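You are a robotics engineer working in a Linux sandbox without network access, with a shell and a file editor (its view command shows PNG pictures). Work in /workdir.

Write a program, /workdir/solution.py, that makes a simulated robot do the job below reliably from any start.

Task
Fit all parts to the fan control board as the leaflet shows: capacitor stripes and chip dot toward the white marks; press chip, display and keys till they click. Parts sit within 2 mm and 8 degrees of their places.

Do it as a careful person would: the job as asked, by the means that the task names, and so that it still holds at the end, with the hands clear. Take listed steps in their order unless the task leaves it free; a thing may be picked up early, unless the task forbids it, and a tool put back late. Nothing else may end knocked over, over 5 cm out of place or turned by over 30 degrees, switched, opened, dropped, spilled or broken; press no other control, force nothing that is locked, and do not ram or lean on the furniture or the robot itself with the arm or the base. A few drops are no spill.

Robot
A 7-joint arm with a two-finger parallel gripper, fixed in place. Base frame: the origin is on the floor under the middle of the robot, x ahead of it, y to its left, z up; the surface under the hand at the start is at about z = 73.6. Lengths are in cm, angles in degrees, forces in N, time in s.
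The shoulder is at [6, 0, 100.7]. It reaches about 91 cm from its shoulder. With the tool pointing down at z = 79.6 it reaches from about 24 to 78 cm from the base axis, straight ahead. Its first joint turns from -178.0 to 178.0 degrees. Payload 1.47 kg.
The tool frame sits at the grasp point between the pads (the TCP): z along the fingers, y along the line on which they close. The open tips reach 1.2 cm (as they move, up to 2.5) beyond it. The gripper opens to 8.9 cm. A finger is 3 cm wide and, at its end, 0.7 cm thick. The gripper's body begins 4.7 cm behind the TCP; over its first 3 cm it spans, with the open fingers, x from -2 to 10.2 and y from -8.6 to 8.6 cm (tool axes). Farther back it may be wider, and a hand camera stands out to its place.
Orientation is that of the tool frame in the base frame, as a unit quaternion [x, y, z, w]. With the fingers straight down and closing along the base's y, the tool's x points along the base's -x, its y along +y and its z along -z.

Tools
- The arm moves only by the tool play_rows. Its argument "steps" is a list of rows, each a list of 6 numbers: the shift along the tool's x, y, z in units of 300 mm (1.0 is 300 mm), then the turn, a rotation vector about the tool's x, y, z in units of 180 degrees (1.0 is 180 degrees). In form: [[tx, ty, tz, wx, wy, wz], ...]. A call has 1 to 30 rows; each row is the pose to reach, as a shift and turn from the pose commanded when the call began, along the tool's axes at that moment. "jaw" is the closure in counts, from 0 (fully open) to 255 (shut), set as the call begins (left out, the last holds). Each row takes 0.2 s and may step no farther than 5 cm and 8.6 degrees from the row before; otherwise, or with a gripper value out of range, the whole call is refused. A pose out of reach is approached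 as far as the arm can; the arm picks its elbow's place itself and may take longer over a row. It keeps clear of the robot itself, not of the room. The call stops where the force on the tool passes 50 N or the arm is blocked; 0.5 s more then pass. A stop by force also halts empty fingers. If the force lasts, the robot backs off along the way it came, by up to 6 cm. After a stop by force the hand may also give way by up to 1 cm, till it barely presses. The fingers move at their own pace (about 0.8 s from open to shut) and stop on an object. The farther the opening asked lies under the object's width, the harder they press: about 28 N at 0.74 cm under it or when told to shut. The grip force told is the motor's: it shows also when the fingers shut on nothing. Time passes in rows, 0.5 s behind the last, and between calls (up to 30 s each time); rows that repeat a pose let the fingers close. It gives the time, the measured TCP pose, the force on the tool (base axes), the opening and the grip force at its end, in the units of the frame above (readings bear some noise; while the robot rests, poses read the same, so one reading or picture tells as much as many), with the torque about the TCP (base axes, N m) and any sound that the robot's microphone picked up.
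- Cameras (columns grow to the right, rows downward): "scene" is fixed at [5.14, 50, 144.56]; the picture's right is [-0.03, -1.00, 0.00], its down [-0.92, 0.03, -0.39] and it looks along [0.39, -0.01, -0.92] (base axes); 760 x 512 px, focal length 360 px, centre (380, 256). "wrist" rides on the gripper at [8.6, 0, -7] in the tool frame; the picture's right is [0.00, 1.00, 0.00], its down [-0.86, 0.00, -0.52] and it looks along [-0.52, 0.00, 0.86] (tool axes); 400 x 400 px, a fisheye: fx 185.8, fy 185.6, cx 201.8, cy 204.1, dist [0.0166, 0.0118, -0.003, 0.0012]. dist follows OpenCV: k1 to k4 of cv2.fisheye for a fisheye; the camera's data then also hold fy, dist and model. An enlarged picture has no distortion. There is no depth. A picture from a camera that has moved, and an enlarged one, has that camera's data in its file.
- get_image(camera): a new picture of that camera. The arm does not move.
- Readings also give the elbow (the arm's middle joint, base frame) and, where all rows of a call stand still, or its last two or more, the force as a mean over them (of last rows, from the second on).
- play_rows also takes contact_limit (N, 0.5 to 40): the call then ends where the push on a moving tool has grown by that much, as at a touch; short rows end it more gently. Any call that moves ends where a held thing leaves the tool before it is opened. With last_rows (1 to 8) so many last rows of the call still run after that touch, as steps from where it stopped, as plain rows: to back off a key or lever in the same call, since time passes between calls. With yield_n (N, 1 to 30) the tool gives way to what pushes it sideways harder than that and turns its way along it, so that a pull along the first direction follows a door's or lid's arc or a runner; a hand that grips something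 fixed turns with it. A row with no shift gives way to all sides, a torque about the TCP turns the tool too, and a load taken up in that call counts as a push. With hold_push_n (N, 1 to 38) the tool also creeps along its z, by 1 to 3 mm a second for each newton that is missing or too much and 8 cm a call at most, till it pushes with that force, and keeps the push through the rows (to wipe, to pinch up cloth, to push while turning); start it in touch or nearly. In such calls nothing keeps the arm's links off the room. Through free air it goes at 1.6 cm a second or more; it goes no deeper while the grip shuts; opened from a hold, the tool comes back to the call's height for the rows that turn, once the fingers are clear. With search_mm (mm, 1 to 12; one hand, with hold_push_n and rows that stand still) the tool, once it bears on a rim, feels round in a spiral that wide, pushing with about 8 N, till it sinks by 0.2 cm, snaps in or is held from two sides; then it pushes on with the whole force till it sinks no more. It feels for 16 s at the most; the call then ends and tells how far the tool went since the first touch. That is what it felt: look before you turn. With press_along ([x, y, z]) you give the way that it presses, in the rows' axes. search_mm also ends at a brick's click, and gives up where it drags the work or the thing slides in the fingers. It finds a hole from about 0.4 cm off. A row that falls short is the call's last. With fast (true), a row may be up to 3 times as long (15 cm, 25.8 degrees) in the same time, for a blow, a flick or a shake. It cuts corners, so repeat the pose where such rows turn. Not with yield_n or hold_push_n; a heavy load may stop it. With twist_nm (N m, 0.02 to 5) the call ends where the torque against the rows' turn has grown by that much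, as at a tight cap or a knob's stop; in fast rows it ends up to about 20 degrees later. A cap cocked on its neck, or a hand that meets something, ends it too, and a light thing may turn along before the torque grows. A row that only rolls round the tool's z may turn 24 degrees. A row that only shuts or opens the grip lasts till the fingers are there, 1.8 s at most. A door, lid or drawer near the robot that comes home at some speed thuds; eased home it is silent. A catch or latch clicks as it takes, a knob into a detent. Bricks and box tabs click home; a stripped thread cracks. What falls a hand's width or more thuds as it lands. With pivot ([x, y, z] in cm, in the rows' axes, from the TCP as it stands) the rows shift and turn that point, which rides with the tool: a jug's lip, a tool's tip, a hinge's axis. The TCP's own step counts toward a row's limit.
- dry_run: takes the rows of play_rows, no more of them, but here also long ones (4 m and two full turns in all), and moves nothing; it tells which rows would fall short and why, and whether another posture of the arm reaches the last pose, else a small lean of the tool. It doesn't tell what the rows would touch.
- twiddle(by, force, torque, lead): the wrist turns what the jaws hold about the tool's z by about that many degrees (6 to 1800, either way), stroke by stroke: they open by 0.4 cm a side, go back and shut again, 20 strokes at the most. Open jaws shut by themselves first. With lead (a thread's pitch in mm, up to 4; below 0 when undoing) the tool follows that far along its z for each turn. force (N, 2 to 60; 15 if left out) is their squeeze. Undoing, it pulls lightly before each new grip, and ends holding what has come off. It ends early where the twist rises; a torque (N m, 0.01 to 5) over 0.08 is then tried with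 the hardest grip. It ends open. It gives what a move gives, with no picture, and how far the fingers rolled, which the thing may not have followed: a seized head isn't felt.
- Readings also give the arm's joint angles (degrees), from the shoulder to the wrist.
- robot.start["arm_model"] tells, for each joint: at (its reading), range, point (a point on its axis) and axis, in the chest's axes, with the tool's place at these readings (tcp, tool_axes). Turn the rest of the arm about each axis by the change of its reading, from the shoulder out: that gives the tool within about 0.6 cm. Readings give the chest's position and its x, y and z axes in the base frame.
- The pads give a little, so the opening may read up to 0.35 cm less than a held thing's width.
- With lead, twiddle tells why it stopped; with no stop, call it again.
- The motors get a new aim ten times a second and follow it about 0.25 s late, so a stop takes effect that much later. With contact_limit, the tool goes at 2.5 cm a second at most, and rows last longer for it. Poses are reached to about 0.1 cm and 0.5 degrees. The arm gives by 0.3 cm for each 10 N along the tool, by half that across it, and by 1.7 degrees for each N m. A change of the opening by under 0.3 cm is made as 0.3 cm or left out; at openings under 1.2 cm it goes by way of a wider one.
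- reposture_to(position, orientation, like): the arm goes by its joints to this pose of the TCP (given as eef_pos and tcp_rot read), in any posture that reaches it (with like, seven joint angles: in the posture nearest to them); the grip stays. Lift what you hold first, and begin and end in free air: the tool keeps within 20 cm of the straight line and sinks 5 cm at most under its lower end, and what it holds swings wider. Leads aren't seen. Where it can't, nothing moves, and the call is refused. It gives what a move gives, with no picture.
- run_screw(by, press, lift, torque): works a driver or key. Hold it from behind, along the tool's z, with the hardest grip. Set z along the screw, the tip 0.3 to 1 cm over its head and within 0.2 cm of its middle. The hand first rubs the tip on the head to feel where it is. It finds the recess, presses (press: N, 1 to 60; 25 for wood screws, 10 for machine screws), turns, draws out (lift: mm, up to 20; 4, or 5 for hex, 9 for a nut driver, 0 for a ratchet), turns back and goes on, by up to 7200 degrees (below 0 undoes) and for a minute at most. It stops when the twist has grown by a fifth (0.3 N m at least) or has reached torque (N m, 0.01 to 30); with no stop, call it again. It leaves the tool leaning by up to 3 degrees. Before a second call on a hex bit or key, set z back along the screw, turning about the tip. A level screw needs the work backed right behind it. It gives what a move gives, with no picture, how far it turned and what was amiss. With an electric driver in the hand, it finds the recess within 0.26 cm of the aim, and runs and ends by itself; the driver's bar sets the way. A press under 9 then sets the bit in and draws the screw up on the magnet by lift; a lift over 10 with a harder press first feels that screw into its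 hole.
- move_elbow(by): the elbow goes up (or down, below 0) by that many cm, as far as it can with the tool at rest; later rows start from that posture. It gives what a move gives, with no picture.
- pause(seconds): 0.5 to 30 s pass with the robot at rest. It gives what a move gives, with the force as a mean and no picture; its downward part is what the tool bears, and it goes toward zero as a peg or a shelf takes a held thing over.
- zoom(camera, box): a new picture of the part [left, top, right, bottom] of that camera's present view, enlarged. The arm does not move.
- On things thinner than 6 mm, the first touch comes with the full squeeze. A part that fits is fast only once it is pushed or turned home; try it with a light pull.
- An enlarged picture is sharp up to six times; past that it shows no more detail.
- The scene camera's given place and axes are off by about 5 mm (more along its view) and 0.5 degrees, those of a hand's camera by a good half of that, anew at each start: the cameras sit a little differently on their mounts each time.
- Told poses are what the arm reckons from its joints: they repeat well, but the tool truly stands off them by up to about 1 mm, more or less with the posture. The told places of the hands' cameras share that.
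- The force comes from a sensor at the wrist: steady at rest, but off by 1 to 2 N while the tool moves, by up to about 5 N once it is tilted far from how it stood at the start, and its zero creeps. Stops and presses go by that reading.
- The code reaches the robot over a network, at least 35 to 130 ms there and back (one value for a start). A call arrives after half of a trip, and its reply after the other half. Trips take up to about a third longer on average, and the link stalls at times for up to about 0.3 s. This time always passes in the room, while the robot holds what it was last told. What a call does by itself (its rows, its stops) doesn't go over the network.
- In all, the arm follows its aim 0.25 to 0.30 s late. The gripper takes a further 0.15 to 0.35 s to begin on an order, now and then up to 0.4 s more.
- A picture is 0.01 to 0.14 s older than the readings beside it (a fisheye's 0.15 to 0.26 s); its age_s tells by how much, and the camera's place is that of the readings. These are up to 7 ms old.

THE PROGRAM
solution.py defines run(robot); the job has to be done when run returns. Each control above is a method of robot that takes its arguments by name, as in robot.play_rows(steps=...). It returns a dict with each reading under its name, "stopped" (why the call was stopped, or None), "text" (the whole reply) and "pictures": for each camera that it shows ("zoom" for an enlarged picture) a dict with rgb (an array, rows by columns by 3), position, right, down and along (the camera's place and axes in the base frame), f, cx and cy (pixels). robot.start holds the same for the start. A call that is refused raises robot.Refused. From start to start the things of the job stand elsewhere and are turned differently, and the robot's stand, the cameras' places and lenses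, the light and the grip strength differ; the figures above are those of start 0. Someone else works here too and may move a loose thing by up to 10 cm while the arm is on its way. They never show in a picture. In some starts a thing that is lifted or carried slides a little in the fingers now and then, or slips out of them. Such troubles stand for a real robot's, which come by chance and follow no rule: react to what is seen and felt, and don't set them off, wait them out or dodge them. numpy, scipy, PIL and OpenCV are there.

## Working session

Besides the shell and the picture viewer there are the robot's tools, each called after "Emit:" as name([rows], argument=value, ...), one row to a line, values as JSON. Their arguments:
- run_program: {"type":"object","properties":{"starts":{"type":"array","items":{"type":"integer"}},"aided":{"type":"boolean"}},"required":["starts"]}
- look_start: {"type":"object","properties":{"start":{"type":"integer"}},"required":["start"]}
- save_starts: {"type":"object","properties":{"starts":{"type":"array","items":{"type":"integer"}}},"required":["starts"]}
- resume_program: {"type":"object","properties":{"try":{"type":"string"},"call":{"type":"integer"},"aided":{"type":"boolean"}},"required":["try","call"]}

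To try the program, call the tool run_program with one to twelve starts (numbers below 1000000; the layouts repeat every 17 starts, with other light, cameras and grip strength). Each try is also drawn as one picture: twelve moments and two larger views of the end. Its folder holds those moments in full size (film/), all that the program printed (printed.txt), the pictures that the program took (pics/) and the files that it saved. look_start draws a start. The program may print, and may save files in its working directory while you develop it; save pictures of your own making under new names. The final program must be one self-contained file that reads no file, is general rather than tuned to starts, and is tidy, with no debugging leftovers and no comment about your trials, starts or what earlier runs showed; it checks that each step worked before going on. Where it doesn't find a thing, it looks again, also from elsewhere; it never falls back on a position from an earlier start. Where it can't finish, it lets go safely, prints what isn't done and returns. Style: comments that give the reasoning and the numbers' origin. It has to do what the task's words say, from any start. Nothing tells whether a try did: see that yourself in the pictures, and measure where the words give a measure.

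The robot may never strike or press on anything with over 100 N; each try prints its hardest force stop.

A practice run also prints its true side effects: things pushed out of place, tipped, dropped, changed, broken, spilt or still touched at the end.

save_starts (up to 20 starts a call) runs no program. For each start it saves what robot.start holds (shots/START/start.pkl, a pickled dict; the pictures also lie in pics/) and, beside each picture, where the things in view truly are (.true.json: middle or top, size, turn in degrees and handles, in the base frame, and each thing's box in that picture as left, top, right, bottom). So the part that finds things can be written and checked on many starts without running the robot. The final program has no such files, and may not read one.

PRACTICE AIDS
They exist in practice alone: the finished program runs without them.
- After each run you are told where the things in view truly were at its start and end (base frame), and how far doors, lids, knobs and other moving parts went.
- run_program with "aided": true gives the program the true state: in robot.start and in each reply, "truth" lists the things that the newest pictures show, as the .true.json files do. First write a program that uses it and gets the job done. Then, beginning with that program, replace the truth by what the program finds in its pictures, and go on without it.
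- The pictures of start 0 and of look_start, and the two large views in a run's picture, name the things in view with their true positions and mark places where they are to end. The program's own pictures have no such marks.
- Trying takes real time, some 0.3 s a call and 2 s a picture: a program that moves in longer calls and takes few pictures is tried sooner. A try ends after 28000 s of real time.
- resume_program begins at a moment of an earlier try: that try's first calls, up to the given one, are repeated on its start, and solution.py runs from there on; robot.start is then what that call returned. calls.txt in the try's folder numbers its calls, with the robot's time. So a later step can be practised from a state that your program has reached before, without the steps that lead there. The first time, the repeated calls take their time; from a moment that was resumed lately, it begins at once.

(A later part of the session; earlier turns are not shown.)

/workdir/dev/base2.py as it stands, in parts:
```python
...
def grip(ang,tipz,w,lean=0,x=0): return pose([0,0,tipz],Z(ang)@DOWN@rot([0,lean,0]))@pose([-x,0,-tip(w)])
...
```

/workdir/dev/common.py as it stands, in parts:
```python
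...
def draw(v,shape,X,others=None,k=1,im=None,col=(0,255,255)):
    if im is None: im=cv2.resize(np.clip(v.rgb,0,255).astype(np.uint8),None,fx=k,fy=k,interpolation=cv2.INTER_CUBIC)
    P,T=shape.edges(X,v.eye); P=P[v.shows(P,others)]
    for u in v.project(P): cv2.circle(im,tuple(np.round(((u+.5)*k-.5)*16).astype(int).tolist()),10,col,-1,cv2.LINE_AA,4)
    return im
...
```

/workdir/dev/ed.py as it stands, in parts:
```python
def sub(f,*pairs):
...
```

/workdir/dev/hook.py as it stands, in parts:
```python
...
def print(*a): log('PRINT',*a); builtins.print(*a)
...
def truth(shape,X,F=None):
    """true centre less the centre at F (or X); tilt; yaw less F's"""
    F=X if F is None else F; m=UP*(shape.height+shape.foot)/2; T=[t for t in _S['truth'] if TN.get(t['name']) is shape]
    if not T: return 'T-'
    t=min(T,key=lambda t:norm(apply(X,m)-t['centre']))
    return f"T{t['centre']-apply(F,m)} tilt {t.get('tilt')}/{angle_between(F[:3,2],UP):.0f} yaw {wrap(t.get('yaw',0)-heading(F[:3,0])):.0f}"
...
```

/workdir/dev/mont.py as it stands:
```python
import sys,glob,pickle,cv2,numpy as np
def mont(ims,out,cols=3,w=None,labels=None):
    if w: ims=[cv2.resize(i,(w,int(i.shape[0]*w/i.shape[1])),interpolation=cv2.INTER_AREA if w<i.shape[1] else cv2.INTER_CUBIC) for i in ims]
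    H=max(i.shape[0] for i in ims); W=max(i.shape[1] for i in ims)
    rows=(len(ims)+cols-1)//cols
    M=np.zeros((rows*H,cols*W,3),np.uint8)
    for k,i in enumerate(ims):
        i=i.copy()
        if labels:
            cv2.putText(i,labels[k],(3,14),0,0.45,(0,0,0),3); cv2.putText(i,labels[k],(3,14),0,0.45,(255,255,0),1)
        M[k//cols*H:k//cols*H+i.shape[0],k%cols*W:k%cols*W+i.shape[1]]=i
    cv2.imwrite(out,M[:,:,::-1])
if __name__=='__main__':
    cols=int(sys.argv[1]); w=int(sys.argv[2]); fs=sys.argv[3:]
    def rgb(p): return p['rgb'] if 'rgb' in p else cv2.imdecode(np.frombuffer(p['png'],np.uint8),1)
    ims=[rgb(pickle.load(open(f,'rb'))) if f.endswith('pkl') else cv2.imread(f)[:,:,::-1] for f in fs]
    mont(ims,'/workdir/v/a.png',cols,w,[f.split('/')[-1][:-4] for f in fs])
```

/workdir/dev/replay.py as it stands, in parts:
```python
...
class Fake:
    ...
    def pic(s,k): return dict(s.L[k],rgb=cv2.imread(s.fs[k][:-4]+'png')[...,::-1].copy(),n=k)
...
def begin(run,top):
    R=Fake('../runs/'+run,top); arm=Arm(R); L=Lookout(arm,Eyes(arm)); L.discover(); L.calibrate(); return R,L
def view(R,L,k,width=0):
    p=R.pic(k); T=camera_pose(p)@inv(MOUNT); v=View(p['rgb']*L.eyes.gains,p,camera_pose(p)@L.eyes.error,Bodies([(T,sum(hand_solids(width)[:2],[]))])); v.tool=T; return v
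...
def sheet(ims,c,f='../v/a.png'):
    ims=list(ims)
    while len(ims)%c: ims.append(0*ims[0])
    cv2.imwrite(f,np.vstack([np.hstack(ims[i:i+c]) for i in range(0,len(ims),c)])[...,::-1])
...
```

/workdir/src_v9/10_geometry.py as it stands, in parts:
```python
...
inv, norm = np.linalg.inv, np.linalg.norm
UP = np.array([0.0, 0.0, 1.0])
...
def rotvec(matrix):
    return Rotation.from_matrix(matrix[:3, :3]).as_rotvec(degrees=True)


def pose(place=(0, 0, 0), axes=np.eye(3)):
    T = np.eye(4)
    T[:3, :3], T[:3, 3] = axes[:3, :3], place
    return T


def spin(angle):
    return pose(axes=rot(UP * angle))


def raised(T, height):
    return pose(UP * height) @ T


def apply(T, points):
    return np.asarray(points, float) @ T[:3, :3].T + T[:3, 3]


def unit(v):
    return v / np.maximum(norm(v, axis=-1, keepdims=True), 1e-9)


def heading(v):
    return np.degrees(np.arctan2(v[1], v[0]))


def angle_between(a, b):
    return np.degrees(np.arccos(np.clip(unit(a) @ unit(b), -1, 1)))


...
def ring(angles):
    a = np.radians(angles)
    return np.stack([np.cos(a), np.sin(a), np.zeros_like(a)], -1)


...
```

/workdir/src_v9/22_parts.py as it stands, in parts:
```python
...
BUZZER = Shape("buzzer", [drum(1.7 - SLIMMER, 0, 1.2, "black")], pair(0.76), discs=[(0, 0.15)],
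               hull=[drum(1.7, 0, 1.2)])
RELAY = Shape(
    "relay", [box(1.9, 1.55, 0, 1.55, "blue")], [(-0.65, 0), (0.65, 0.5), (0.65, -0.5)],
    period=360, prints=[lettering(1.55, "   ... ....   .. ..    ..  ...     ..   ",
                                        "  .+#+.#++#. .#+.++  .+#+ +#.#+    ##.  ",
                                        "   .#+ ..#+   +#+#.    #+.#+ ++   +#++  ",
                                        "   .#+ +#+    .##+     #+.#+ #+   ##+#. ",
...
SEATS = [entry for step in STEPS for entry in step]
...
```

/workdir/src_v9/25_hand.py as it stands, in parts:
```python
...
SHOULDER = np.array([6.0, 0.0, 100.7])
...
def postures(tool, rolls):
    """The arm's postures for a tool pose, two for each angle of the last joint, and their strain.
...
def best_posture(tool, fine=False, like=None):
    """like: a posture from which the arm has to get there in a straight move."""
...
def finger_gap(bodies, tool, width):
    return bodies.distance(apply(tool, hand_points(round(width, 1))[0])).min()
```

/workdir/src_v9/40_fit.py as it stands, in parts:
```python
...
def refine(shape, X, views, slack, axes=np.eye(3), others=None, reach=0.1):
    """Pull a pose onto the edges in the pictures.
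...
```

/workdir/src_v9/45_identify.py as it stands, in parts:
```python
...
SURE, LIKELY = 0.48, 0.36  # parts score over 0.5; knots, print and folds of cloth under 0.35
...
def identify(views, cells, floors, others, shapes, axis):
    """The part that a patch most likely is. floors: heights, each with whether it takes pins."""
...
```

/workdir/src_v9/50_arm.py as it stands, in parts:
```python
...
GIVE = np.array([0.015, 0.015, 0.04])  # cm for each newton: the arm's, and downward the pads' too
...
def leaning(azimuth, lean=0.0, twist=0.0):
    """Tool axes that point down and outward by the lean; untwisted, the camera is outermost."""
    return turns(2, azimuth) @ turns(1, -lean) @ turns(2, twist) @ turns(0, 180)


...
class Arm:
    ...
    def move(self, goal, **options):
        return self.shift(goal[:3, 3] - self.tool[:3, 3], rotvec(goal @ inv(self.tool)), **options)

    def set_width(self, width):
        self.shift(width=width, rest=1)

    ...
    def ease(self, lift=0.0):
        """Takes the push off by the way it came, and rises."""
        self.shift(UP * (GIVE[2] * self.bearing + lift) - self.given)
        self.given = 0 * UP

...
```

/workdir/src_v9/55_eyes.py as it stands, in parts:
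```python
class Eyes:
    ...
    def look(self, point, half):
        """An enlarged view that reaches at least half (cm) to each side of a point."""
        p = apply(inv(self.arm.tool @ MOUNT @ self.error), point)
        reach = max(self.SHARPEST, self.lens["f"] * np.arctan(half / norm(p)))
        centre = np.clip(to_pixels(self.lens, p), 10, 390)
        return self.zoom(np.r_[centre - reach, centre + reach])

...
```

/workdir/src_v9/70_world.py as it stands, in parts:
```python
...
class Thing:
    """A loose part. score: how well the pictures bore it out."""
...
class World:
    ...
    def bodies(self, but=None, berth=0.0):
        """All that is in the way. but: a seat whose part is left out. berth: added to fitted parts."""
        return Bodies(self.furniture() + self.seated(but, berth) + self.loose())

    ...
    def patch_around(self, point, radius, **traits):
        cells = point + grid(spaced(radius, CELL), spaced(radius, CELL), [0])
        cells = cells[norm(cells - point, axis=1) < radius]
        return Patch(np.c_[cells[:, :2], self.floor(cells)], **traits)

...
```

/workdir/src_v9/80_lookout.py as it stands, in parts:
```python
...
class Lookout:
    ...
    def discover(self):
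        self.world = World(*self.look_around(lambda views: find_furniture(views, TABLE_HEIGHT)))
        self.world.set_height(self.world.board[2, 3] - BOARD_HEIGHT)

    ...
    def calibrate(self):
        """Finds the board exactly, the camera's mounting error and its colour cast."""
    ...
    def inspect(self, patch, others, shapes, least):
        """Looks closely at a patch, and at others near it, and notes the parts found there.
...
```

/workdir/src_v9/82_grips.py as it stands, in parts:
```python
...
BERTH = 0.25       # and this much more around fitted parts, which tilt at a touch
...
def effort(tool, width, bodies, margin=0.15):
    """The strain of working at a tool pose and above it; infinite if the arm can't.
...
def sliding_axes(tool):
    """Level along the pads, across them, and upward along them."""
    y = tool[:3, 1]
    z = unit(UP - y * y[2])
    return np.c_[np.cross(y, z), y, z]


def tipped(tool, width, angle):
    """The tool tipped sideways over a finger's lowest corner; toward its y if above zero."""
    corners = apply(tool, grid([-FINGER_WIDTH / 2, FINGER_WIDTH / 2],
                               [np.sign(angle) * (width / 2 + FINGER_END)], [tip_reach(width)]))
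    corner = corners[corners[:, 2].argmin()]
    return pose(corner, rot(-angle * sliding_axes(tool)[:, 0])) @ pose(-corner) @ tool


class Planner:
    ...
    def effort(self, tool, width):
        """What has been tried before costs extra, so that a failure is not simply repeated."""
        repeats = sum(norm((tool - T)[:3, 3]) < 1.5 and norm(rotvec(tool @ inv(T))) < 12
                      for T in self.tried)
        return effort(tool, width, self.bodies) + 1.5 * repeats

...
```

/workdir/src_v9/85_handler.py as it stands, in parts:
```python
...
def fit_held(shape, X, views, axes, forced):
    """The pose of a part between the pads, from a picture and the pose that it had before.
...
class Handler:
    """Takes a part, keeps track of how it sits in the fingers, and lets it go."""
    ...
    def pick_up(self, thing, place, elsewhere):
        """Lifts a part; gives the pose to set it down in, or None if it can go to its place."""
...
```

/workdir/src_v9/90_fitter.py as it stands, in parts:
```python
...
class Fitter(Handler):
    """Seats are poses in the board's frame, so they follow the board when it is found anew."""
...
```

View /workdir/v/a.png

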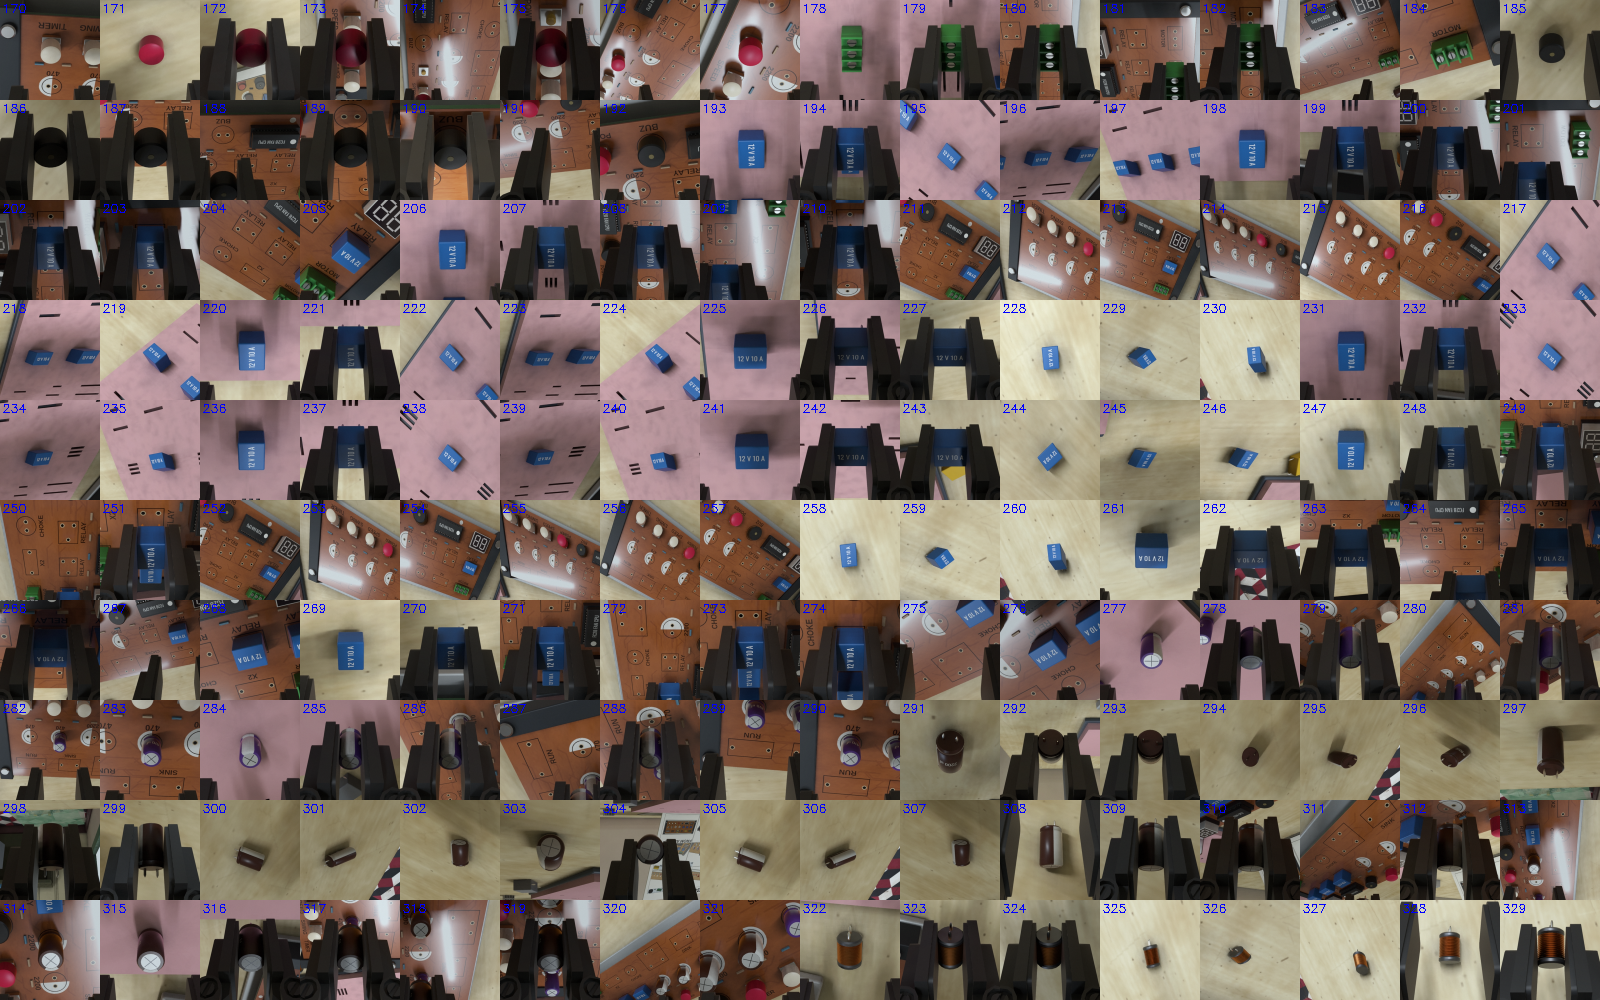

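```bash
cd /workdir && cat src/70_world.py | sed -n 1,125p; cat src/40_fit.py; cat dev/common.py | head -40; cat dev/a5.py
```

```text
# ---------------------------------------------------------------------------
# What is known of the table
# ---------------------------------------------------------------------------

class Thing:
    """A loose part. score: how well the pictures bore it out."""

    def __init__(self, score, shape, X):
        self.score, self.shape, self.pose = score, shape, X

    @property
    def roll_known(self):
        """Only their pins tell how the buzzer and the choke are turned."""
        return self.shape not in (BUZZER, CHOKE) or self.pose[2, 2] < 0.95

    @property
    def centre(self):
        return apply(self.pose, self.shape.middle)


class Patch:
    """Ground on which something may lie.

    cells: points over it. strength: its contrast. axis: where the part's top likely points.
    """

    def __init__(self, cells, strength=0.0, axis=UP):
        self.cells, self.strength, self.axis = cells, strength, axis
        self.centre = cells.mean(0) + 0.8 * UP
        self.radius = norm((cells - self.centre)[:, :2], axis=1).max() + 0.2

    def apart_from(self, things):
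        """What the things leave unexplained, if a part could lie there: no patch or one."""
        bodies = Bodies([(thing.pose, thing.shape.hull) for thing in things])
        cells = self.cells[bodies.distance(self.cells + 0.55 * UP) > 0.6]
        return [Patch(cells, self.strength, self.axis)] if len(cells) * CELL ** 2 > 0.6 else []


class World:
    def __init__(self, pads, board, leaflet, table):
        self.pads, self.board, self.leaflet, self.table = pads, board, leaflet, table
        self.bench = bench_frame(pads)
        self.clutter = []  # drums on the table over whatever else lies there
        self.patches = []  # not yet looked at closely, likeliest first
        self.things = []
        self.fitted = {}   # for a seat's place: its part's shape and pose in the board's frame

    def set_height(self, height):
        for X, above in (*((X, 0) for X in (self.table, self.bench, *self.pads)),
                         (self.board, BOARD_HEIGHT), (self.leaflet, LEAFLET_STANCE[2, 3])):
            X[2, 3] = height + above

    def grounds(self):
        """What parts may lie on."""
        return [(self.table, TABLE.hull), (self.board, BOARD.hull), *((X, PAD.hull) for X in self.pads)]

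    def furniture(self, clutter=True):
        return self.grounds() + [STAND, (self.leaflet, LEAFLET.hull),
                                 (self.leaflet @ inv(LEAFLET_STANCE), LEAFLET_STAND),
                                 (self.table, WALLS + self.clutter * clutter)]

    def seated(self, but=None, berth=0.0):
        return [(self.board @ X, [solid._replace(half=solid.half + berth) for solid in shape.hull])
                for shape, X in self.fitted.values() if X is not but]

    def loose(self):
        return [(thing.pose, thing.shape.hull) for thing in self.things]

    def bodies(self, but=None, berth=0.0):
        """All that is in the way. but: a seat whose part is left out. berth: added to fitted parts."""
        return Bodies(self.furniture() + self.seated(but, berth) + self.loose())

    def obstacles(self):
        """The bodies, and the tallest part on each patch."""
        unknown = [(pose(p.centre), [drum(2 * min(p.radius, 2), -0.8, 2.2)]) for p in self.patches]
        return Bodies(self.furniture() + self.seated() + self.loose() + unknown)

    def foam_under(self, thing):
        """The pad that a part's pins may be sunk in, if any."""
        X = thing.pose
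        pad = min(self.pads, key=lambda pad: norm((pad - X)[:3, 3]))
        sunk = thing.shape.pins and X[2, 2] > 0.8 and abs((X - pad)[2, 3] - FOAM_HEIGHT) < 0.65
        return pad if sunk else None

    def forget(self, point, radius):
        """The loose parts around a point may have been shifted."""
        self.things = [thing for thing in self.things if norm((thing.centre - point)[:2]) > radius]

    def on_board(self, thing):
        return thing.centre[2] > self.board[2, 3]

    def open_seats(self):
        return [(shape, place) for shape, place in SEATS if place not in self.fitted]

    def needed(self):
        return Counter(shape for shape, _ in self.open_seats())

    def best(self, shape):
        """The likeliest loose parts of a shape, as many as are needed."""
        things = [thing for thing in self.things if thing.shape is shape]
        return sorted(things, key=lambda thing: -thing.score)[:self.needed()[shape]]

    def trusted(self):
        return [thing for shape in self.needed() for thing in self.best(shape) if thing.score > SURE]

    def missing(self):
        """The parts that are neither fitted nor found for sure."""
        return list((self.needed() - Counter(thing.shape for thing in self.trusted())).elements())

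    def patch_around(self, point, radius, **traits):
        cells = point + grid(spaced(radius, CELL), spaced(radius, CELL), [0])
        cells = cells[norm(cells - point, axis=1) < radius]
        return Patch(np.c_[cells[:, :2], self.floor(cells)], **traits)

    def floor(self, points):
        """Heights of the ground under the points."""
        points = np.reshape(points, (-1, 3))
        heights = np.full(len(points), self.table[2, 3])
        for X, solids in self.grounds()[1:]:
            top = solids[0]
            over = (np.abs(apply(inv(X), points)[:, :2]) < top.half[:2]).all(1)
            heights[over] = X[2, 3] + top.centre[2] + top.half[2]
        return heights


# ---------------------------------------------------------------------------
# Fitting shapes to pictures
# ---------------------------------------------------------------------------

def trace_edges(view, points, tangents, reach):
    """Look across each expected edge for a real one, mostly within reach (cm).

    Gives the normals in the picture, the offsets along them in pixels, and how
    clear each edge is (0 to 1).
    """
    pixels = view.project(points)
    normals = unit(view.project(points + 0.01 * tangents) - pixels) @ [[0, 1], [-1, 0]]
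    sigma = max(reach * view.scale(points[0]), 1.0)
    steps = np.arange(-np.ceil(2.5 * sigma), np.ceil(2.5 * sigma) + 1)
    slope = view.slope_across(pixels[:, None] + steps[:, None] * normals[:, None], normals)
    clear = slope ** 2 / (slope ** 2 + (2.5 * view.grain) ** 2)
    peak = (slope[:, 1:-1] >= slope[:, :-2]) & (slope[:, 1:-1] > slope[:, 2:])
    best = (peak * (clear * np.exp(-0.5 * (steps / sigma) ** 2))[:, 1:-1]).argmax(1)
    rows = np.arange(len(points))
    a, b, c = (slope[rows, best + k] for k in range(3))
    offsets = steps[best + 1] + np.clip((c - a) / (2 * (2 * b - a - c) + 1e-6), -0.5, 0.5)
    return normals, offsets, clear[rows, best + 1] * peak[rows, best], sigma


def seen_edges(shape, X, views, others):
    for view in views:
        points, tangents = shape.edges(X, view.eye)
        seen = view.shows(points, others)
        if seen.sum() > 2:
            yield view, points[seen], tangents[seen]


def edge_marks(shape, X, views, others=None):
    """For each edge point that should be visible: how well the pictures bear it out (0 to 1),
    and how much of its length shows. Five blanks go first, so that a few points prove little."""
    found = [np.zeros((2, 5))]
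    for view, points, tangents in seen_edges(shape, X, views, others):
        _, offsets, clear, sigma = trace_edges(view, points, tangents, 0.27 * shape.pitch)
        found.append([clear * np.exp(-0.5 * (offsets / sigma) ** 2),
                      norm(np.cross(tangents, unit(points - view.eye)), axis=1)])
    return np.hstack(found)


def edge_support(shape, X, views, others=None):
    return edge_marks(shape, X, views, others)[0].mean()


def refine(shape, X, views, slack, axes=np.eye(3), others=None, reach=0.1):
    """Pull a pose onto the edges in the pictures.

    slack: how far the pose may plausibly be off, as three shifts and three turns
    about the given axes.
    """
    slack, total = np.r_[slack[:3], np.radians(slack[3:])], np.zeros(6)
    for reach in np.geomspace(reach, 0.2 * shape.pitch, 7):
        middle = apply(X, shape.middle)
        rows = []
        for view, points, tangents in seen_edges(shape, X, views, others):
            normals, offsets, clear, sigma = trace_edges(view, points, tangents, reach)
            moved = view.project(points + 0.01 * np.eye(3)[:, None]) - view.project(points)
            push = (moved * normals).sum(2).T / 0.01
            lever = np.cross(points - middle, push)
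            if shape.round:
                lever -= np.outer(lever @ X[:3, 2], X[:3, 2])  # edges tell little of its roll
            rows.append(np.c_[np.c_[push @ axes, lever @ axes, offsets] / sigma, clear])
        if not rows:
            break
        rows = np.vstack(rows)
        slopes, offsets, clear = rows[:, :6], rows[:, 6], rows[:, 7]
        step = np.zeros(6)
        for _ in range(4):
            weighted = slopes.T * clear / (1 + 2 * (offsets - slopes @ step) ** 2)
            step = np.linalg.solve(weighted @ slopes + np.diag(slack ** -2.0),
                                   weighted @ offsets - total / slack ** 2)
        total += step
        X = pose(middle + axes @ step[:3], rot(np.degrees(axes @ step[3:]))) @ pose(-middle) @ X
    return X
import sys,glob,pickle,time,os,json
os.environ["OMP_NUM_THREADS"]=os.environ["OPENBLAS_NUM_THREADS"]="1"
sys.path.insert(0,'/workdir/dev')
from mont import mont
import numpy as np, cv2
from collections import namedtuple
from functools import cached_property, lru_cache
from itertools import product
from scipy import ndimage
from scipy.optimize import least_squares
from scipy.spatial import ConvexHull
from scipy.spatial.transform import Rotation
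np.set_printoptions(precision=3,suppress=True,linewidth=160)
for _f in sorted(glob.glob('/workdir/src/*.py')): exec(compile(open(_f).read(),_f,'exec'))
def load(f): return pickle.load(open(f,'rb'))
def mkview(p,X=np.eye(4)):
    return View(p['rgb'].astype(np.float32),p,camera_pose(p)@X,Bodies([(p['T'],sum(hand_solids(p['width'])[:2],[]))]))
def draw(v,shape,X,others=None,k=1,im=None,col=(0,255,255)):
    if im is None: im=cv2.resize(np.clip(v.rgb,0,255).astype(np.uint8),None,fx=k,fy=k,interpolation=cv2.INTER_CUBIC)
    P,T=shape.edges(X,v.eye); P=P[v.shows(P,others)]
    for u in v.project(P): cv2.circle(im,tuple(np.round(((u+.5)*k-.5)*16).astype(int).tolist()),10,col,-1,cv2.LINE_AA,4)
    return im
def lv(f):
    p=load(f); p['rgb']=cv2.imdecode(np.frombuffer(p['png'],np.uint8),1)
    v=View(p['rgb']*p['gains'],p,camera_pose(p)@p['error'],Bodies([(p['T'],sum(hand_solids(p['width'])[:2],[]))])); v.n=int(os.path.basename(f)[:3]); v.tool=p['T']; return v
def vn(d,n): return lv(glob.glob(f'{d}/{n:03d}_*.pkl')[0])
PARTS=list(dict.fromkeys(s for s,_ in SEATS)); BY={s.name:s for s in PARTS}
def lw(f):
    d=load(f); w=World(d['pads'],d['board'],d['leaflet'],d['table']); w.clutter=[Solid(*s) for s in d['clutter']]; w.fitted={min((p for _,p in SEATS),key=lambda p:norm(X[:3,3]-p)):(BY[s],X) for s,X in d['fitted']}
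    w.things=[Thing(a,BY[b],c) for a,b,c,e in d['things']]; w.patches=[Patch(*p) for p in d['patches']]
    w.d=d; return w
NM={'round buzzer':BUZZER,'terminal strip':TERMINAL,'blue relay':RELAY,'small purple capacitor':PURPLE,'tall brown capacitor':BROWN,'copper choke':CHOKE,'yellow filter capacitor':YELLOW,'grey motor capacitor':GREY,'finned board cooler':COOLER,'small transformer':TRANSFORMER,'long chip':CHIP,'two-digit display':DISPLAY,'cream key cap':WHITE_KEY,'red key cap':RED_KEY}
from multiprocessing import Pool
cv2.setNumThreads(1)
def u8(a): return np.clip(a,0,255).astype(np.uint8)
def crop(v,im,c,half=2.0,k=1):
    u=(v.project(c)*k).astype(int); r=int(half*v.scale(c)*k); im=np.pad(im,((r,r),(r,r),(0,0))); return im[u[1]:u[1]+2*r,u[0]:u[0]+2*r]
def lo(I):
    o=Bodies([]); o.__dict__.update(I['others']); return o
def cases(names):
from replay import *
import common
def one(run):
    R=Fake('../runs/'+run,0); P=np.array([l['position'] for l in R.L]); k=next(k for k in range(10,99) if np.ptp(P[k:k+6],axis=0).max()<.05)
    R,L=begin(run,P[k,2]-38+3.2); L.survey(); out=[run]
    _id=common.identify
    def ident(views,cells,floors,others,*a):
        m=_id(views,cells,floors,others,*a)
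        if m.score>.25 and R.miss<3:
            av=aligned(m.shape,m.pose,views,others)
            if m.score<.56: out.append(f"{[v.lens['n'] for v in views]} {cells.mean(0).round(1)} {m.score:.2f} {m.shape.name} {m.way_is_clear} t{angle_between(m.pose[:3,2],UP):.0f} e{edge_support(m.shape,m.pose,av,others):.2f} c{colour_support(m.shape,m.pose,av,others):.2f}")
        return m
    common.identify=ident
    def stop(): raise Trouble('x')
    L.rediscover=stop
    try: L.find(RED_KEY)
    except Trouble: out.append(f'MISSING {L.world.missing()}')
    common.identify=_id
    return '\n  '.join(out)
with Pool(2) as p:
    for s in p.imap(one,sys.argv[1:]): print(s,flush=True)
```

```bash
cd /workdir/dev && cat > b1.py <<'E'
from replay import *
run='042_start135'
R=Fake('../runs/'+run,0); P=np.array([l['position'] for l in R.L]); k=next(k for k in range(10,99) if np.ptp(P[k:k+6],axis=0).max()<.05)
R,L=begin(run,P[k,2]-38+3.2); w=L.world
print('err',L.eyes.error[:3,3],rotvec(L.eyes.error),'board',w.board[:3,3],heading(w.board[:3,0]))
for s,pl in SEATS[:9]: w.fitted[pl]=(s,pose(pl))
ims=[]; out=[]
for vs,c,ls in (((195,196,197),198,(199,200,202)),((217,218,219),220,(221,)),((233,234,235),236,(237,)),((244,245,246),247,(248,249,251))):
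    V=[view(R,L,k,1.6) for k in vs]
    A=np.zeros((3,3)); b=np.zeros(3)
    for v in V:
        d=unit(v.camera[:3,:3]@[(200-v.lens['cx'])/v.lens['f'],(200-v.lens['cy'])/v.lens['f'],1]); M=np.eye(3)-np.outer(d,d); A+=M; b+=M@v.eye
    p=np.linalg.solve(A,b); pa=w.patch_around(p,2.0)
    floors=[(h,h>w.table[2,3]+1) for h in np.unique(pa.cells[:,2].round(3))]
    m=identify(V,pa.cells,floors,w.bodies(),[RELAY],UP)
    v=view(R,L,c,3.1); X=refine(RELAY,m.pose,[v],[.15,.15,.01,.01,.01,3],others=w.bodies())
    print(vs,m.score,m.pose[:3,3],m.pose[2,3]-w.table[2,3],'tilt',angle_between(m.pose[:3,2],UP),'confirm',(X-m.pose)[:3,3])
    G=inv(raised(X,5))@view(R,L,ls[0]).tool
    def eff(G):
        T=raised(w.board@pose(SEATS[9][1])@G,.15); B=w.bodies(berth=BERTH); q,s=best_posture(raised(T,5)); q2,s2=best_posture(T,like=q)
        return f"eff {effort(T,1.56,B,0):.2f} strain {s:.2f} {s2:.2f} q{q.round()} fg {finger_gap(B,T,1.56):.2f} {finger_gap(B,T,1.56+.7):.2f} lean {angle_between(T[:3,2],-UP):.0f}"
    print('   before',eff(G))
    for l in ls:
        v=view(R,L,l,1.56); X0=v.tool@inv(G); ax=sliding_axes(v.tool); Y=fit_held(RELAY,X0,[v],ax,False); G=inv(Y)@v.tool
        print('  ',l,(apply(Y,RELAY.middle)-apply(X0,RELAY.middle))@ax,(rotvec(Y@inv(X0))@ax).round(),eff(G))
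        ims.append(draw(v,RELAY,Y,im=draw(v,RELAY,X0,col=(255,0,0))))
sheet(ims,4)
E
python3 b1.py
```

```text
err [ 0.03  -0.238 -0.008] [ 0.055 -0.023  0.035] board [46.293  5.578 77.91 ] 73.1437805265206
(195, 196, 197) 0.7676234997616824 [54.422 31.388 76.088] 1.3781391932165974 tilt 0.0002905804525936535 confirm [0. 0. 0.]
   before eff 0.21 strain 0.10 0.06 q[ 23.  -3. -14. 138.  -7.  46. 119.] fg 0.50 0.35 lean 5
   199 [0. 0. 0.] [ 0. -0. -0.] eff 0.21 strain 0.10 0.06 q[ 23.  -3. -14. 138.  -7.  46. 119.] fg 0.50 0.35 lean 5
   200 [0. 0. 0.] [-0.  0.  0.] eff 0.21 strain 0.10 0.06 q[ 23.  -3. -14. 138.  -7.  46. 119.] fg 0.50 0.35 lean 5
   202 [0. 0. 0.] [-0.  0.  0.] eff 0.21 strain 0.10 0.06 q[ 23.  -3. -14. 138.  -7.  46. 119.] fg 0.50 0.35 lean 5
(217, 218, 219) 0.783871137827419 [55.048 36.713 76.101] 1.391271770201385 tilt 0.0008169547623246906 confirm [-0.029  0.038  0.001]
   before eff inf strain 0.06 inf q[ -7.  -7.   6. 144.   1.  43. -75.] fg 0.48 0.38 lean 0
   221 [ 0.04  -0.028 -0.17 ] [ 0.  1. -0.] eff inf strain 0.06 inf q[ -7.  -7.   6. 143.  -1.  44. -73.] fg 0.59 0.52 lean 1
(233, 234, 235) 0.7794652798432494 [54.433 31.374 76.089] 1.3786535310673145 tilt 0.0007109443436871825 confirm [-0.01   0.021  0.001]
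   before eff inf strain 0.04 inf q[ -5.  -7.   3. 144.   0.  43. -75.] fg 0.51 0.45 lean 0
   237 [ 0.031  0.036 -0.125] [-0.  1.  0.] eff inf strain 0.02 inf q[ -2.  -7.   2. 143.  -2.  44. -73.] fg 0.61 0.54 lean 1
(244, 245, 246) 0.7335569392500341 [36.124 20.048 75.189] 0.47892004426337564 tilt 0.0005448119561617348 confirm [0. 0. 0.]
   before eff inf strain 0.11 0.10 q[-0. 50. -2. 60.  2. 69. 23.] fg -3.53 -3.64 lean 0
   248 [0. 0. 0.] [-0. -0. -0.] eff inf strain 0.11 0.10 q[-0. 50. -2. 60.  2. 69. 23.] fg -3.53 -3.64 lean 0
   249 [0. 0. 0.] [ 0. -0. -0.] eff inf strain 0.11 0.10 q[-0. 50. -2. 60.  2. 69. 23.] fg -3.53 -3.64 lean 0
   251 [0. 0. 0.] [ 0. -0. -0.] eff inf strain 0.11 0.10 q[-0. 50. -2. 60.  2. 69. 23.] fg -3.53 -3.64 lean 0
```

View /workdir/v/a.png

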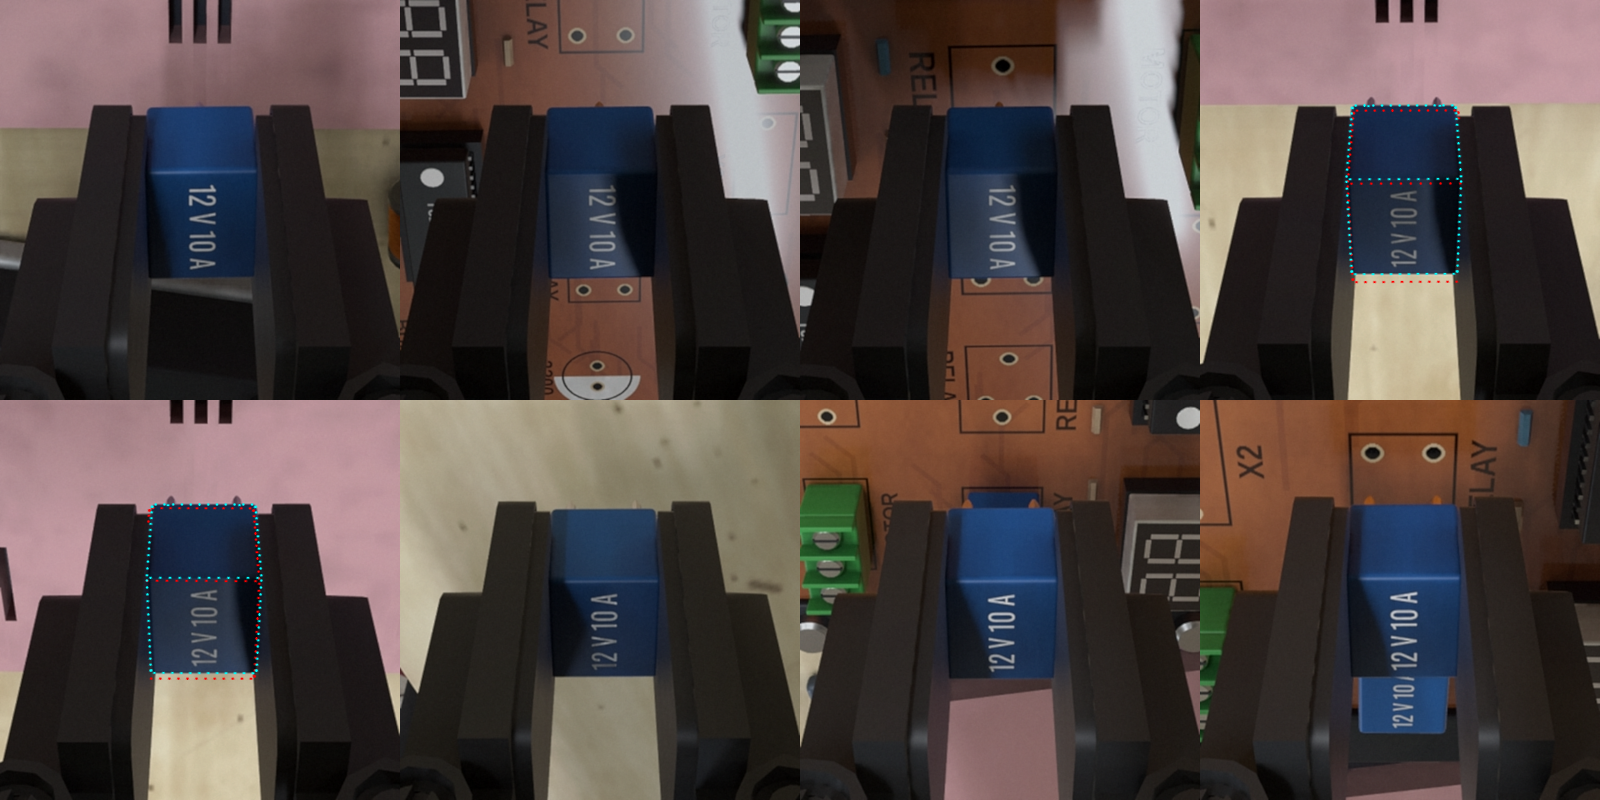

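```bash
cd /workdir/dev && cat > b2.py <<'E'
from common import *
B=pose([46.293,5.578,77.91])@spin(73.14)
T=B@pose(SEATS[9][1])@pose([0,0,3.0],leaning(0))
for h in (5,0):
    q,s=postures(raised(T,h),np.arange(-80,-68,.5))
    print(h); 
    for a,b in zip(q,s):
        if np.isfinite(b): print('  ',a.round(1),round(b,2))
# how often does the coarse search lose?
rng=np.random.default_rng(0); rows=[]
for _ in range(1500):
    r=rng.uniform(25,80); az=rng.uniform(-40,90); lean=rng.choice([0,0,5,10,20,30,45]); 
    T=pose([*(SHOULDER+r*ring(az))[:2],rng.uniform(77,86)],leaning(rng.uniform(0,360),lean,rng.choice([0,180])))
    a=best_posture(T)[1]; b=postures(T,np.arange(-172,172,.1))[1].min(); rows.append((r,lean,a,b))
rows=np.array(rows)
for lo in range(25,80,5):
    m=(rows[:,0]>=lo)&(rows[:,0]<lo+5)&(rows[:,3]<2.3); d=rows[m,2]-rows[m,3]
    print(lo,m.sum(),'inf',np.isinf(d).sum(),'>.3',(d>.3).sum(),'>.1',(d>.1).sum())
t=time.time(); [best_posture(T) for _ in range(200)]; print((time.time()-t)/200)
E
python3 b2.py
```

```text
5
   [-37.4  -8.3  36.1 143.8   7.2  43.1 -80. ] 0.36
   [-34.8  -8.1  33.5 143.9   6.5  43.1 -79.5] 0.33
   [-32.1  -7.8  30.7 143.9   5.9  43.  -79. ] 0.3
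   [-29.1  -7.6  27.8 143.9   5.2  43.  -78.5] 0.27
   [-26.1  -7.4  24.7 143.9   4.5  42.9 -78. ] 0.24
   [-22.8  -7.2  21.5 143.9   3.9  42.9 -77.5] 0.21
   [-19.5  -7.1  18.1 143.9   3.2  42.9 -77. ] 0.18
   [-16.   -7.   14.6 143.9   2.6  42.9 -76.5] 0.14
   [-12.4  -6.9  11.  143.9   1.9  42.8 -76. ] 0.11
   [ -8.7  -6.8   7.3 143.9   1.3  42.8 -75.5] 0.08
   [ -4.9  -6.8   3.6 143.9   0.6  42.8 -75. ] 0.04
   [ -1.2  -6.8  -0.2 143.9  -0.   42.8 -74.5] 0.01
   [  2.6  -6.8  -4.  143.9  -0.7  42.8 -74. ] 0.05
   [  6.4  -6.8  -7.8 143.9  -1.3  42.8 -73.5] 0.08
   [ 10.   -6.9 -11.4 143.9  -2.   42.8 -73. ] 0.11
   [ 13.6  -7.  -15.  143.9  -2.7  42.9 -72.5] 0.15
   [ 17.1  -7.1 -18.5 143.9  -3.3  42.9 -72. ] 0.18
   [ 20.5  -7.3 -21.9 143.9  -4.   42.9 -71.5] 0.21
   [ 23.7  -7.4 -25.1 143.9  -4.6  42.9 -71. ] 0.25
   [ 26.7  -7.6 -28.2 143.9  -5.3  43.  -70.5] 0.28
   [ 29.6  -7.9 -31.1 143.9  -5.9  43.  -70. ] 0.31
   [ 32.4  -8.1 -33.8 143.9  -6.6  43.1 -69.5] 0.34
   [ 35.   -8.4 -36.4 143.8  -7.2  43.1 -69. ] 0.36
   [ 37.4  -8.6 -38.9 143.8  -7.9  43.2 -68.5] 0.39
0
   [ 82.4   4.1 -83.1 146.2   7.4  33.5 -80. ] 0.57
   [ 81.8   3.7 -82.6 146.2   6.7  33.5 -79.5] 0.55
   [ 81.    3.4 -81.9 146.3   6.   33.4 -79. ] 0.54
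   [ 80.1   3.  -81.  146.3   5.4  33.4 -78.5] 0.52
   [ 78.9   2.6 -79.8 146.3   4.7  33.3 -78. ] 0.5
   [ 77.3   2.3 -78.3 146.3   4.   33.3 -77.5] 0.48
   [ 75.    1.9 -76.1 146.3   3.3  33.3 -77. ] 0.46
   [ 71.7   1.5 -72.9 146.3   2.7  33.3 -76.5] 0.43
   [ 66.5   1.2 -67.7 146.3   2.   33.3 -76. ] 0.39
   [ 57.    0.8 -58.2 146.3   1.3  33.2 -75.5] 0.33
   [ 36.8   0.6 -38.1 146.3   0.6  33.2 -75. ] 0.22
   [ -4.2   0.4   2.8 146.3  -0.   33.2 -74.5] 0.03
   [-42.9   0.6  41.5 146.3  -0.7  33.2 -74. ] 0.23
   [-61.3   0.9  59.7 146.3  -1.4  33.2 -73.5] 0.34
   [-70.1   1.2  68.5 146.3  -2.1  33.3 -73. ] 0.4
   [-75.    1.6  73.3 146.3  -2.7  33.3 -72.5] 0.43
   [-78.1   1.9  76.4 146.3  -3.4  33.3 -72. ] 0.46
   [-80.3   2.3  78.5 146.3  -4.1  33.3 -71.5] 0.48
   [-81.8   2.7  80.  146.3  -4.8  33.3 -71. ] 0.5
   [-83.    3.   81.1 146.3  -5.4  33.4 -70.5] 0.52
   [-83.9   3.4  81.9 146.3  -6.1  33.4 -70. ] 0.54
   [-84.7   3.8  82.6 146.2  -6.8  33.5 -69.5] 0.56
   [-85.3   4.1  83.2 146.2  -7.5  33.5 -69. ] 0.57
   [-85.8   4.5  83.6 146.2  -8.1  33.6 -68.5] 0.59
25 131 inf 0 >.3 2 >.1 8
30 144 inf 0 >.3 2 >.1 14
35 116 inf 0 >.3 1 >.1 9
40 148 inf 0 >.3 1 >.1 10
45 151 inf 0 >.3 0 >.1 3
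50 127 inf 0 >.3 0 >.1 2
55 147 inf 0 >.3 0 >.1 3
60 111 inf 0 >.3 0 >.1 1
65 112 inf 0 >.3 0 >.1 7
70 60 inf 0 >.3 0 >.1 1
75 16 inf 0 >.3 0 >.1 1
0.00035442352294921874
```

```bash
cd /workdir/dev && python3 - <<'E'
from replay import *
R=Fake('../runs/042_start135',0); ims=[]
for k in list(range(124,148))+list(range(334,374)):
    im=cv2.resize(R.pic(k)['rgb'],(130,130),interpolation=cv2.INTER_AREA); cv2.putText(im,f"{k} {os.path.basename(R.fs[k])[:-9]}",(2,12),0,.4,(0,0,255),1); ims.append(im)
sheet(ims,12)
E
```

```text
(no output)
```

View /workdir/v/a.png

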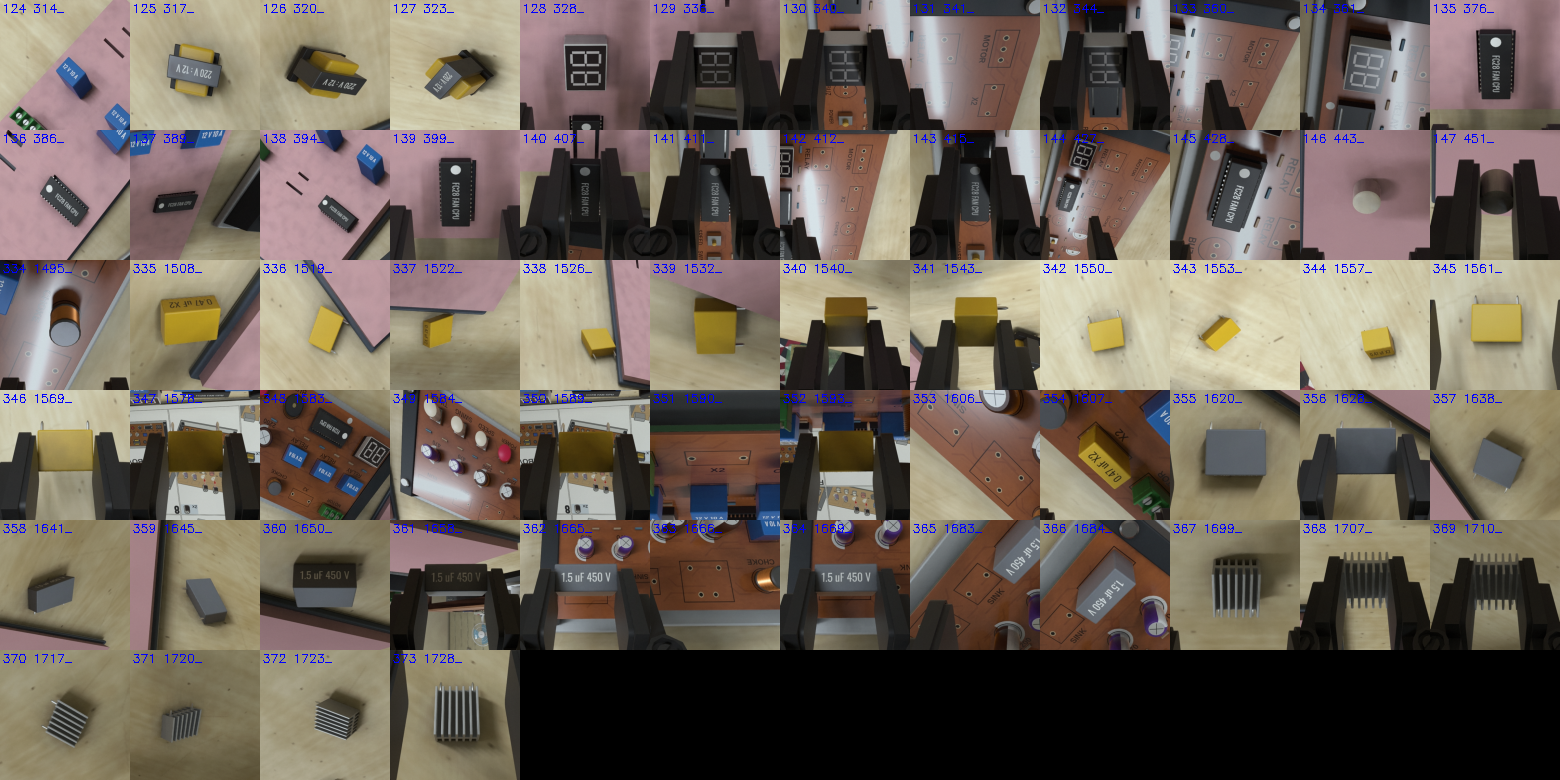

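```bash
cd /workdir/dev && cat ed.py ../build.py && python3 - <<'E'
from ed import sub
import inspect
print(inspect.signature(sub))
E
cat > x7.py <<'E'
import os
_N=int(os.getcwd().split('start')[-1])
def _work7(self):
    L=self.lookout; L.discover(); L.calibrate(); w=L.world; T=self.arm.robot.start['truth']
    t=[t for t in T if 'buzz' in t['name']][0]
    p=w.patch_around(np.array(t['centre']),1.0); L.inspect(p,[],[BUZZER],LIKELY)
    for u in T:
        if 'relay' in u['name']: w.things.append(Thing(.9,RELAY,pose([*u['centre'][:2],w.table[2,3]+1.4])@spin(u['yaw'])))
    thing=w.things.pop(0); self.stuck=[thing.centre]
    self.pick_up(thing,(-1.2,-3.6,0),False); print('FREED'); return []
Fitter.work=_work7
def _pry(self,turn):
    arm=self.arm; side=np.sign(turn); w=self.grip.width; T0=arm.tool; way=side*sliding_axes(T0)[:,1]
    F,H={11:(10,0),28:(10,0),45:(30,10),62:(30,10)}[_N]; st=dict(a=0)
    def show(k):
        X=self.load_pose; self.eyes.look(apply(X,self.shape.middle),3); T=[t for t in _S['truth'] if TN.get(t['name']) is BUZZER][0]
        log('  ',k,st['a'],(arm.force-arm.zero).round(),arm.width,truth(self.shape,X),T['centre']); return T['tilt']
    def tip(a,f=F,h=H):
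        give=pose(GIVE*(arm.force-arm.zero-f*UP+h*way)); st['a']+=a
        D=tipped(arm.tool,arm.width,side*abs(a))@inv(arm.tool)
        arm.move(give@(D if a>=0 else inv(D))@arm.tool)
    t=0
    for k in range(7):
        tip(0,F,0)
        if F>15: tip(0)
        up={11:8,28:6,45:8,62:8}[_N]
        tip(up/2); tip(up/2); t=show('up')
        while _N==62 and st['a']<44 and st['a']-t<7 and arm.width>1: tip(4); t=show('on')
        if arm.width<1 or t>35: break
        tip(-4,5,0); arm.ease(); arm.set_width(w+.7); t=show('open')
        if k>=2 and t<1: break
        st['a']=t; arm.move(raised(tipped(T0,w,side*max(t,.01)),.03),pace=.2); arm.set_width(0)
    arm.ease()
Handler.pry=_pry
E
```

```text
def sub(f,*pairs):
    import glob
    f=glob.glob('/workdir/src/'+f+'*')[0] if f[0].isdigit() else '/workdir/'+f
    s=open(f).read()
    for a,b in zip(pairs[::2],pairs[1::2]):
        if '...>' in a:
            h,t=a.split('...>'); assert s.count(h)==1,(f,h,s.count(h)); i=s.index(h); j=s.index(t,i+len(h))+len(t) if t else len(s); s=s[:i]+b+s[j:]
        else:
            assert s.count(a)==1,(f,a,s.count(a)); s=s.replace(a,b)
    open(f,'w').write(s)
#!/usr/bin/env python3
"""build.py [dev files...]: concatenates src into solution.py, then any dev files."""
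import glob,sys
text=''.join(open(f).read() for f in sorted(glob.glob('/workdir/src/*.py')))
for f in sys.argv[1:]: text+='\n\n'+open('/workdir/dev/'+f+'.py').read()
open('/workdir/solution.py','w').write(text)
compile(text,'solution.py','exec'); print(len(text.splitlines()),'lines')
(f, *pairs)
```

```bash
cd /workdir/dev && python3 - <<'E'
from ed import sub
sub('25','''        strain[np.abs(q - like).max(1) > 35] = np.inf
''','''        # The shoulder follows from the rest; with the upper arm upright, its joints are ambiguous.
        strain[np.abs(q - like)[:, 3:].max(1) > 35] = np.inf
''')
E
cd .. && python3 build.py hook x7
```

```text
3034 lines
```

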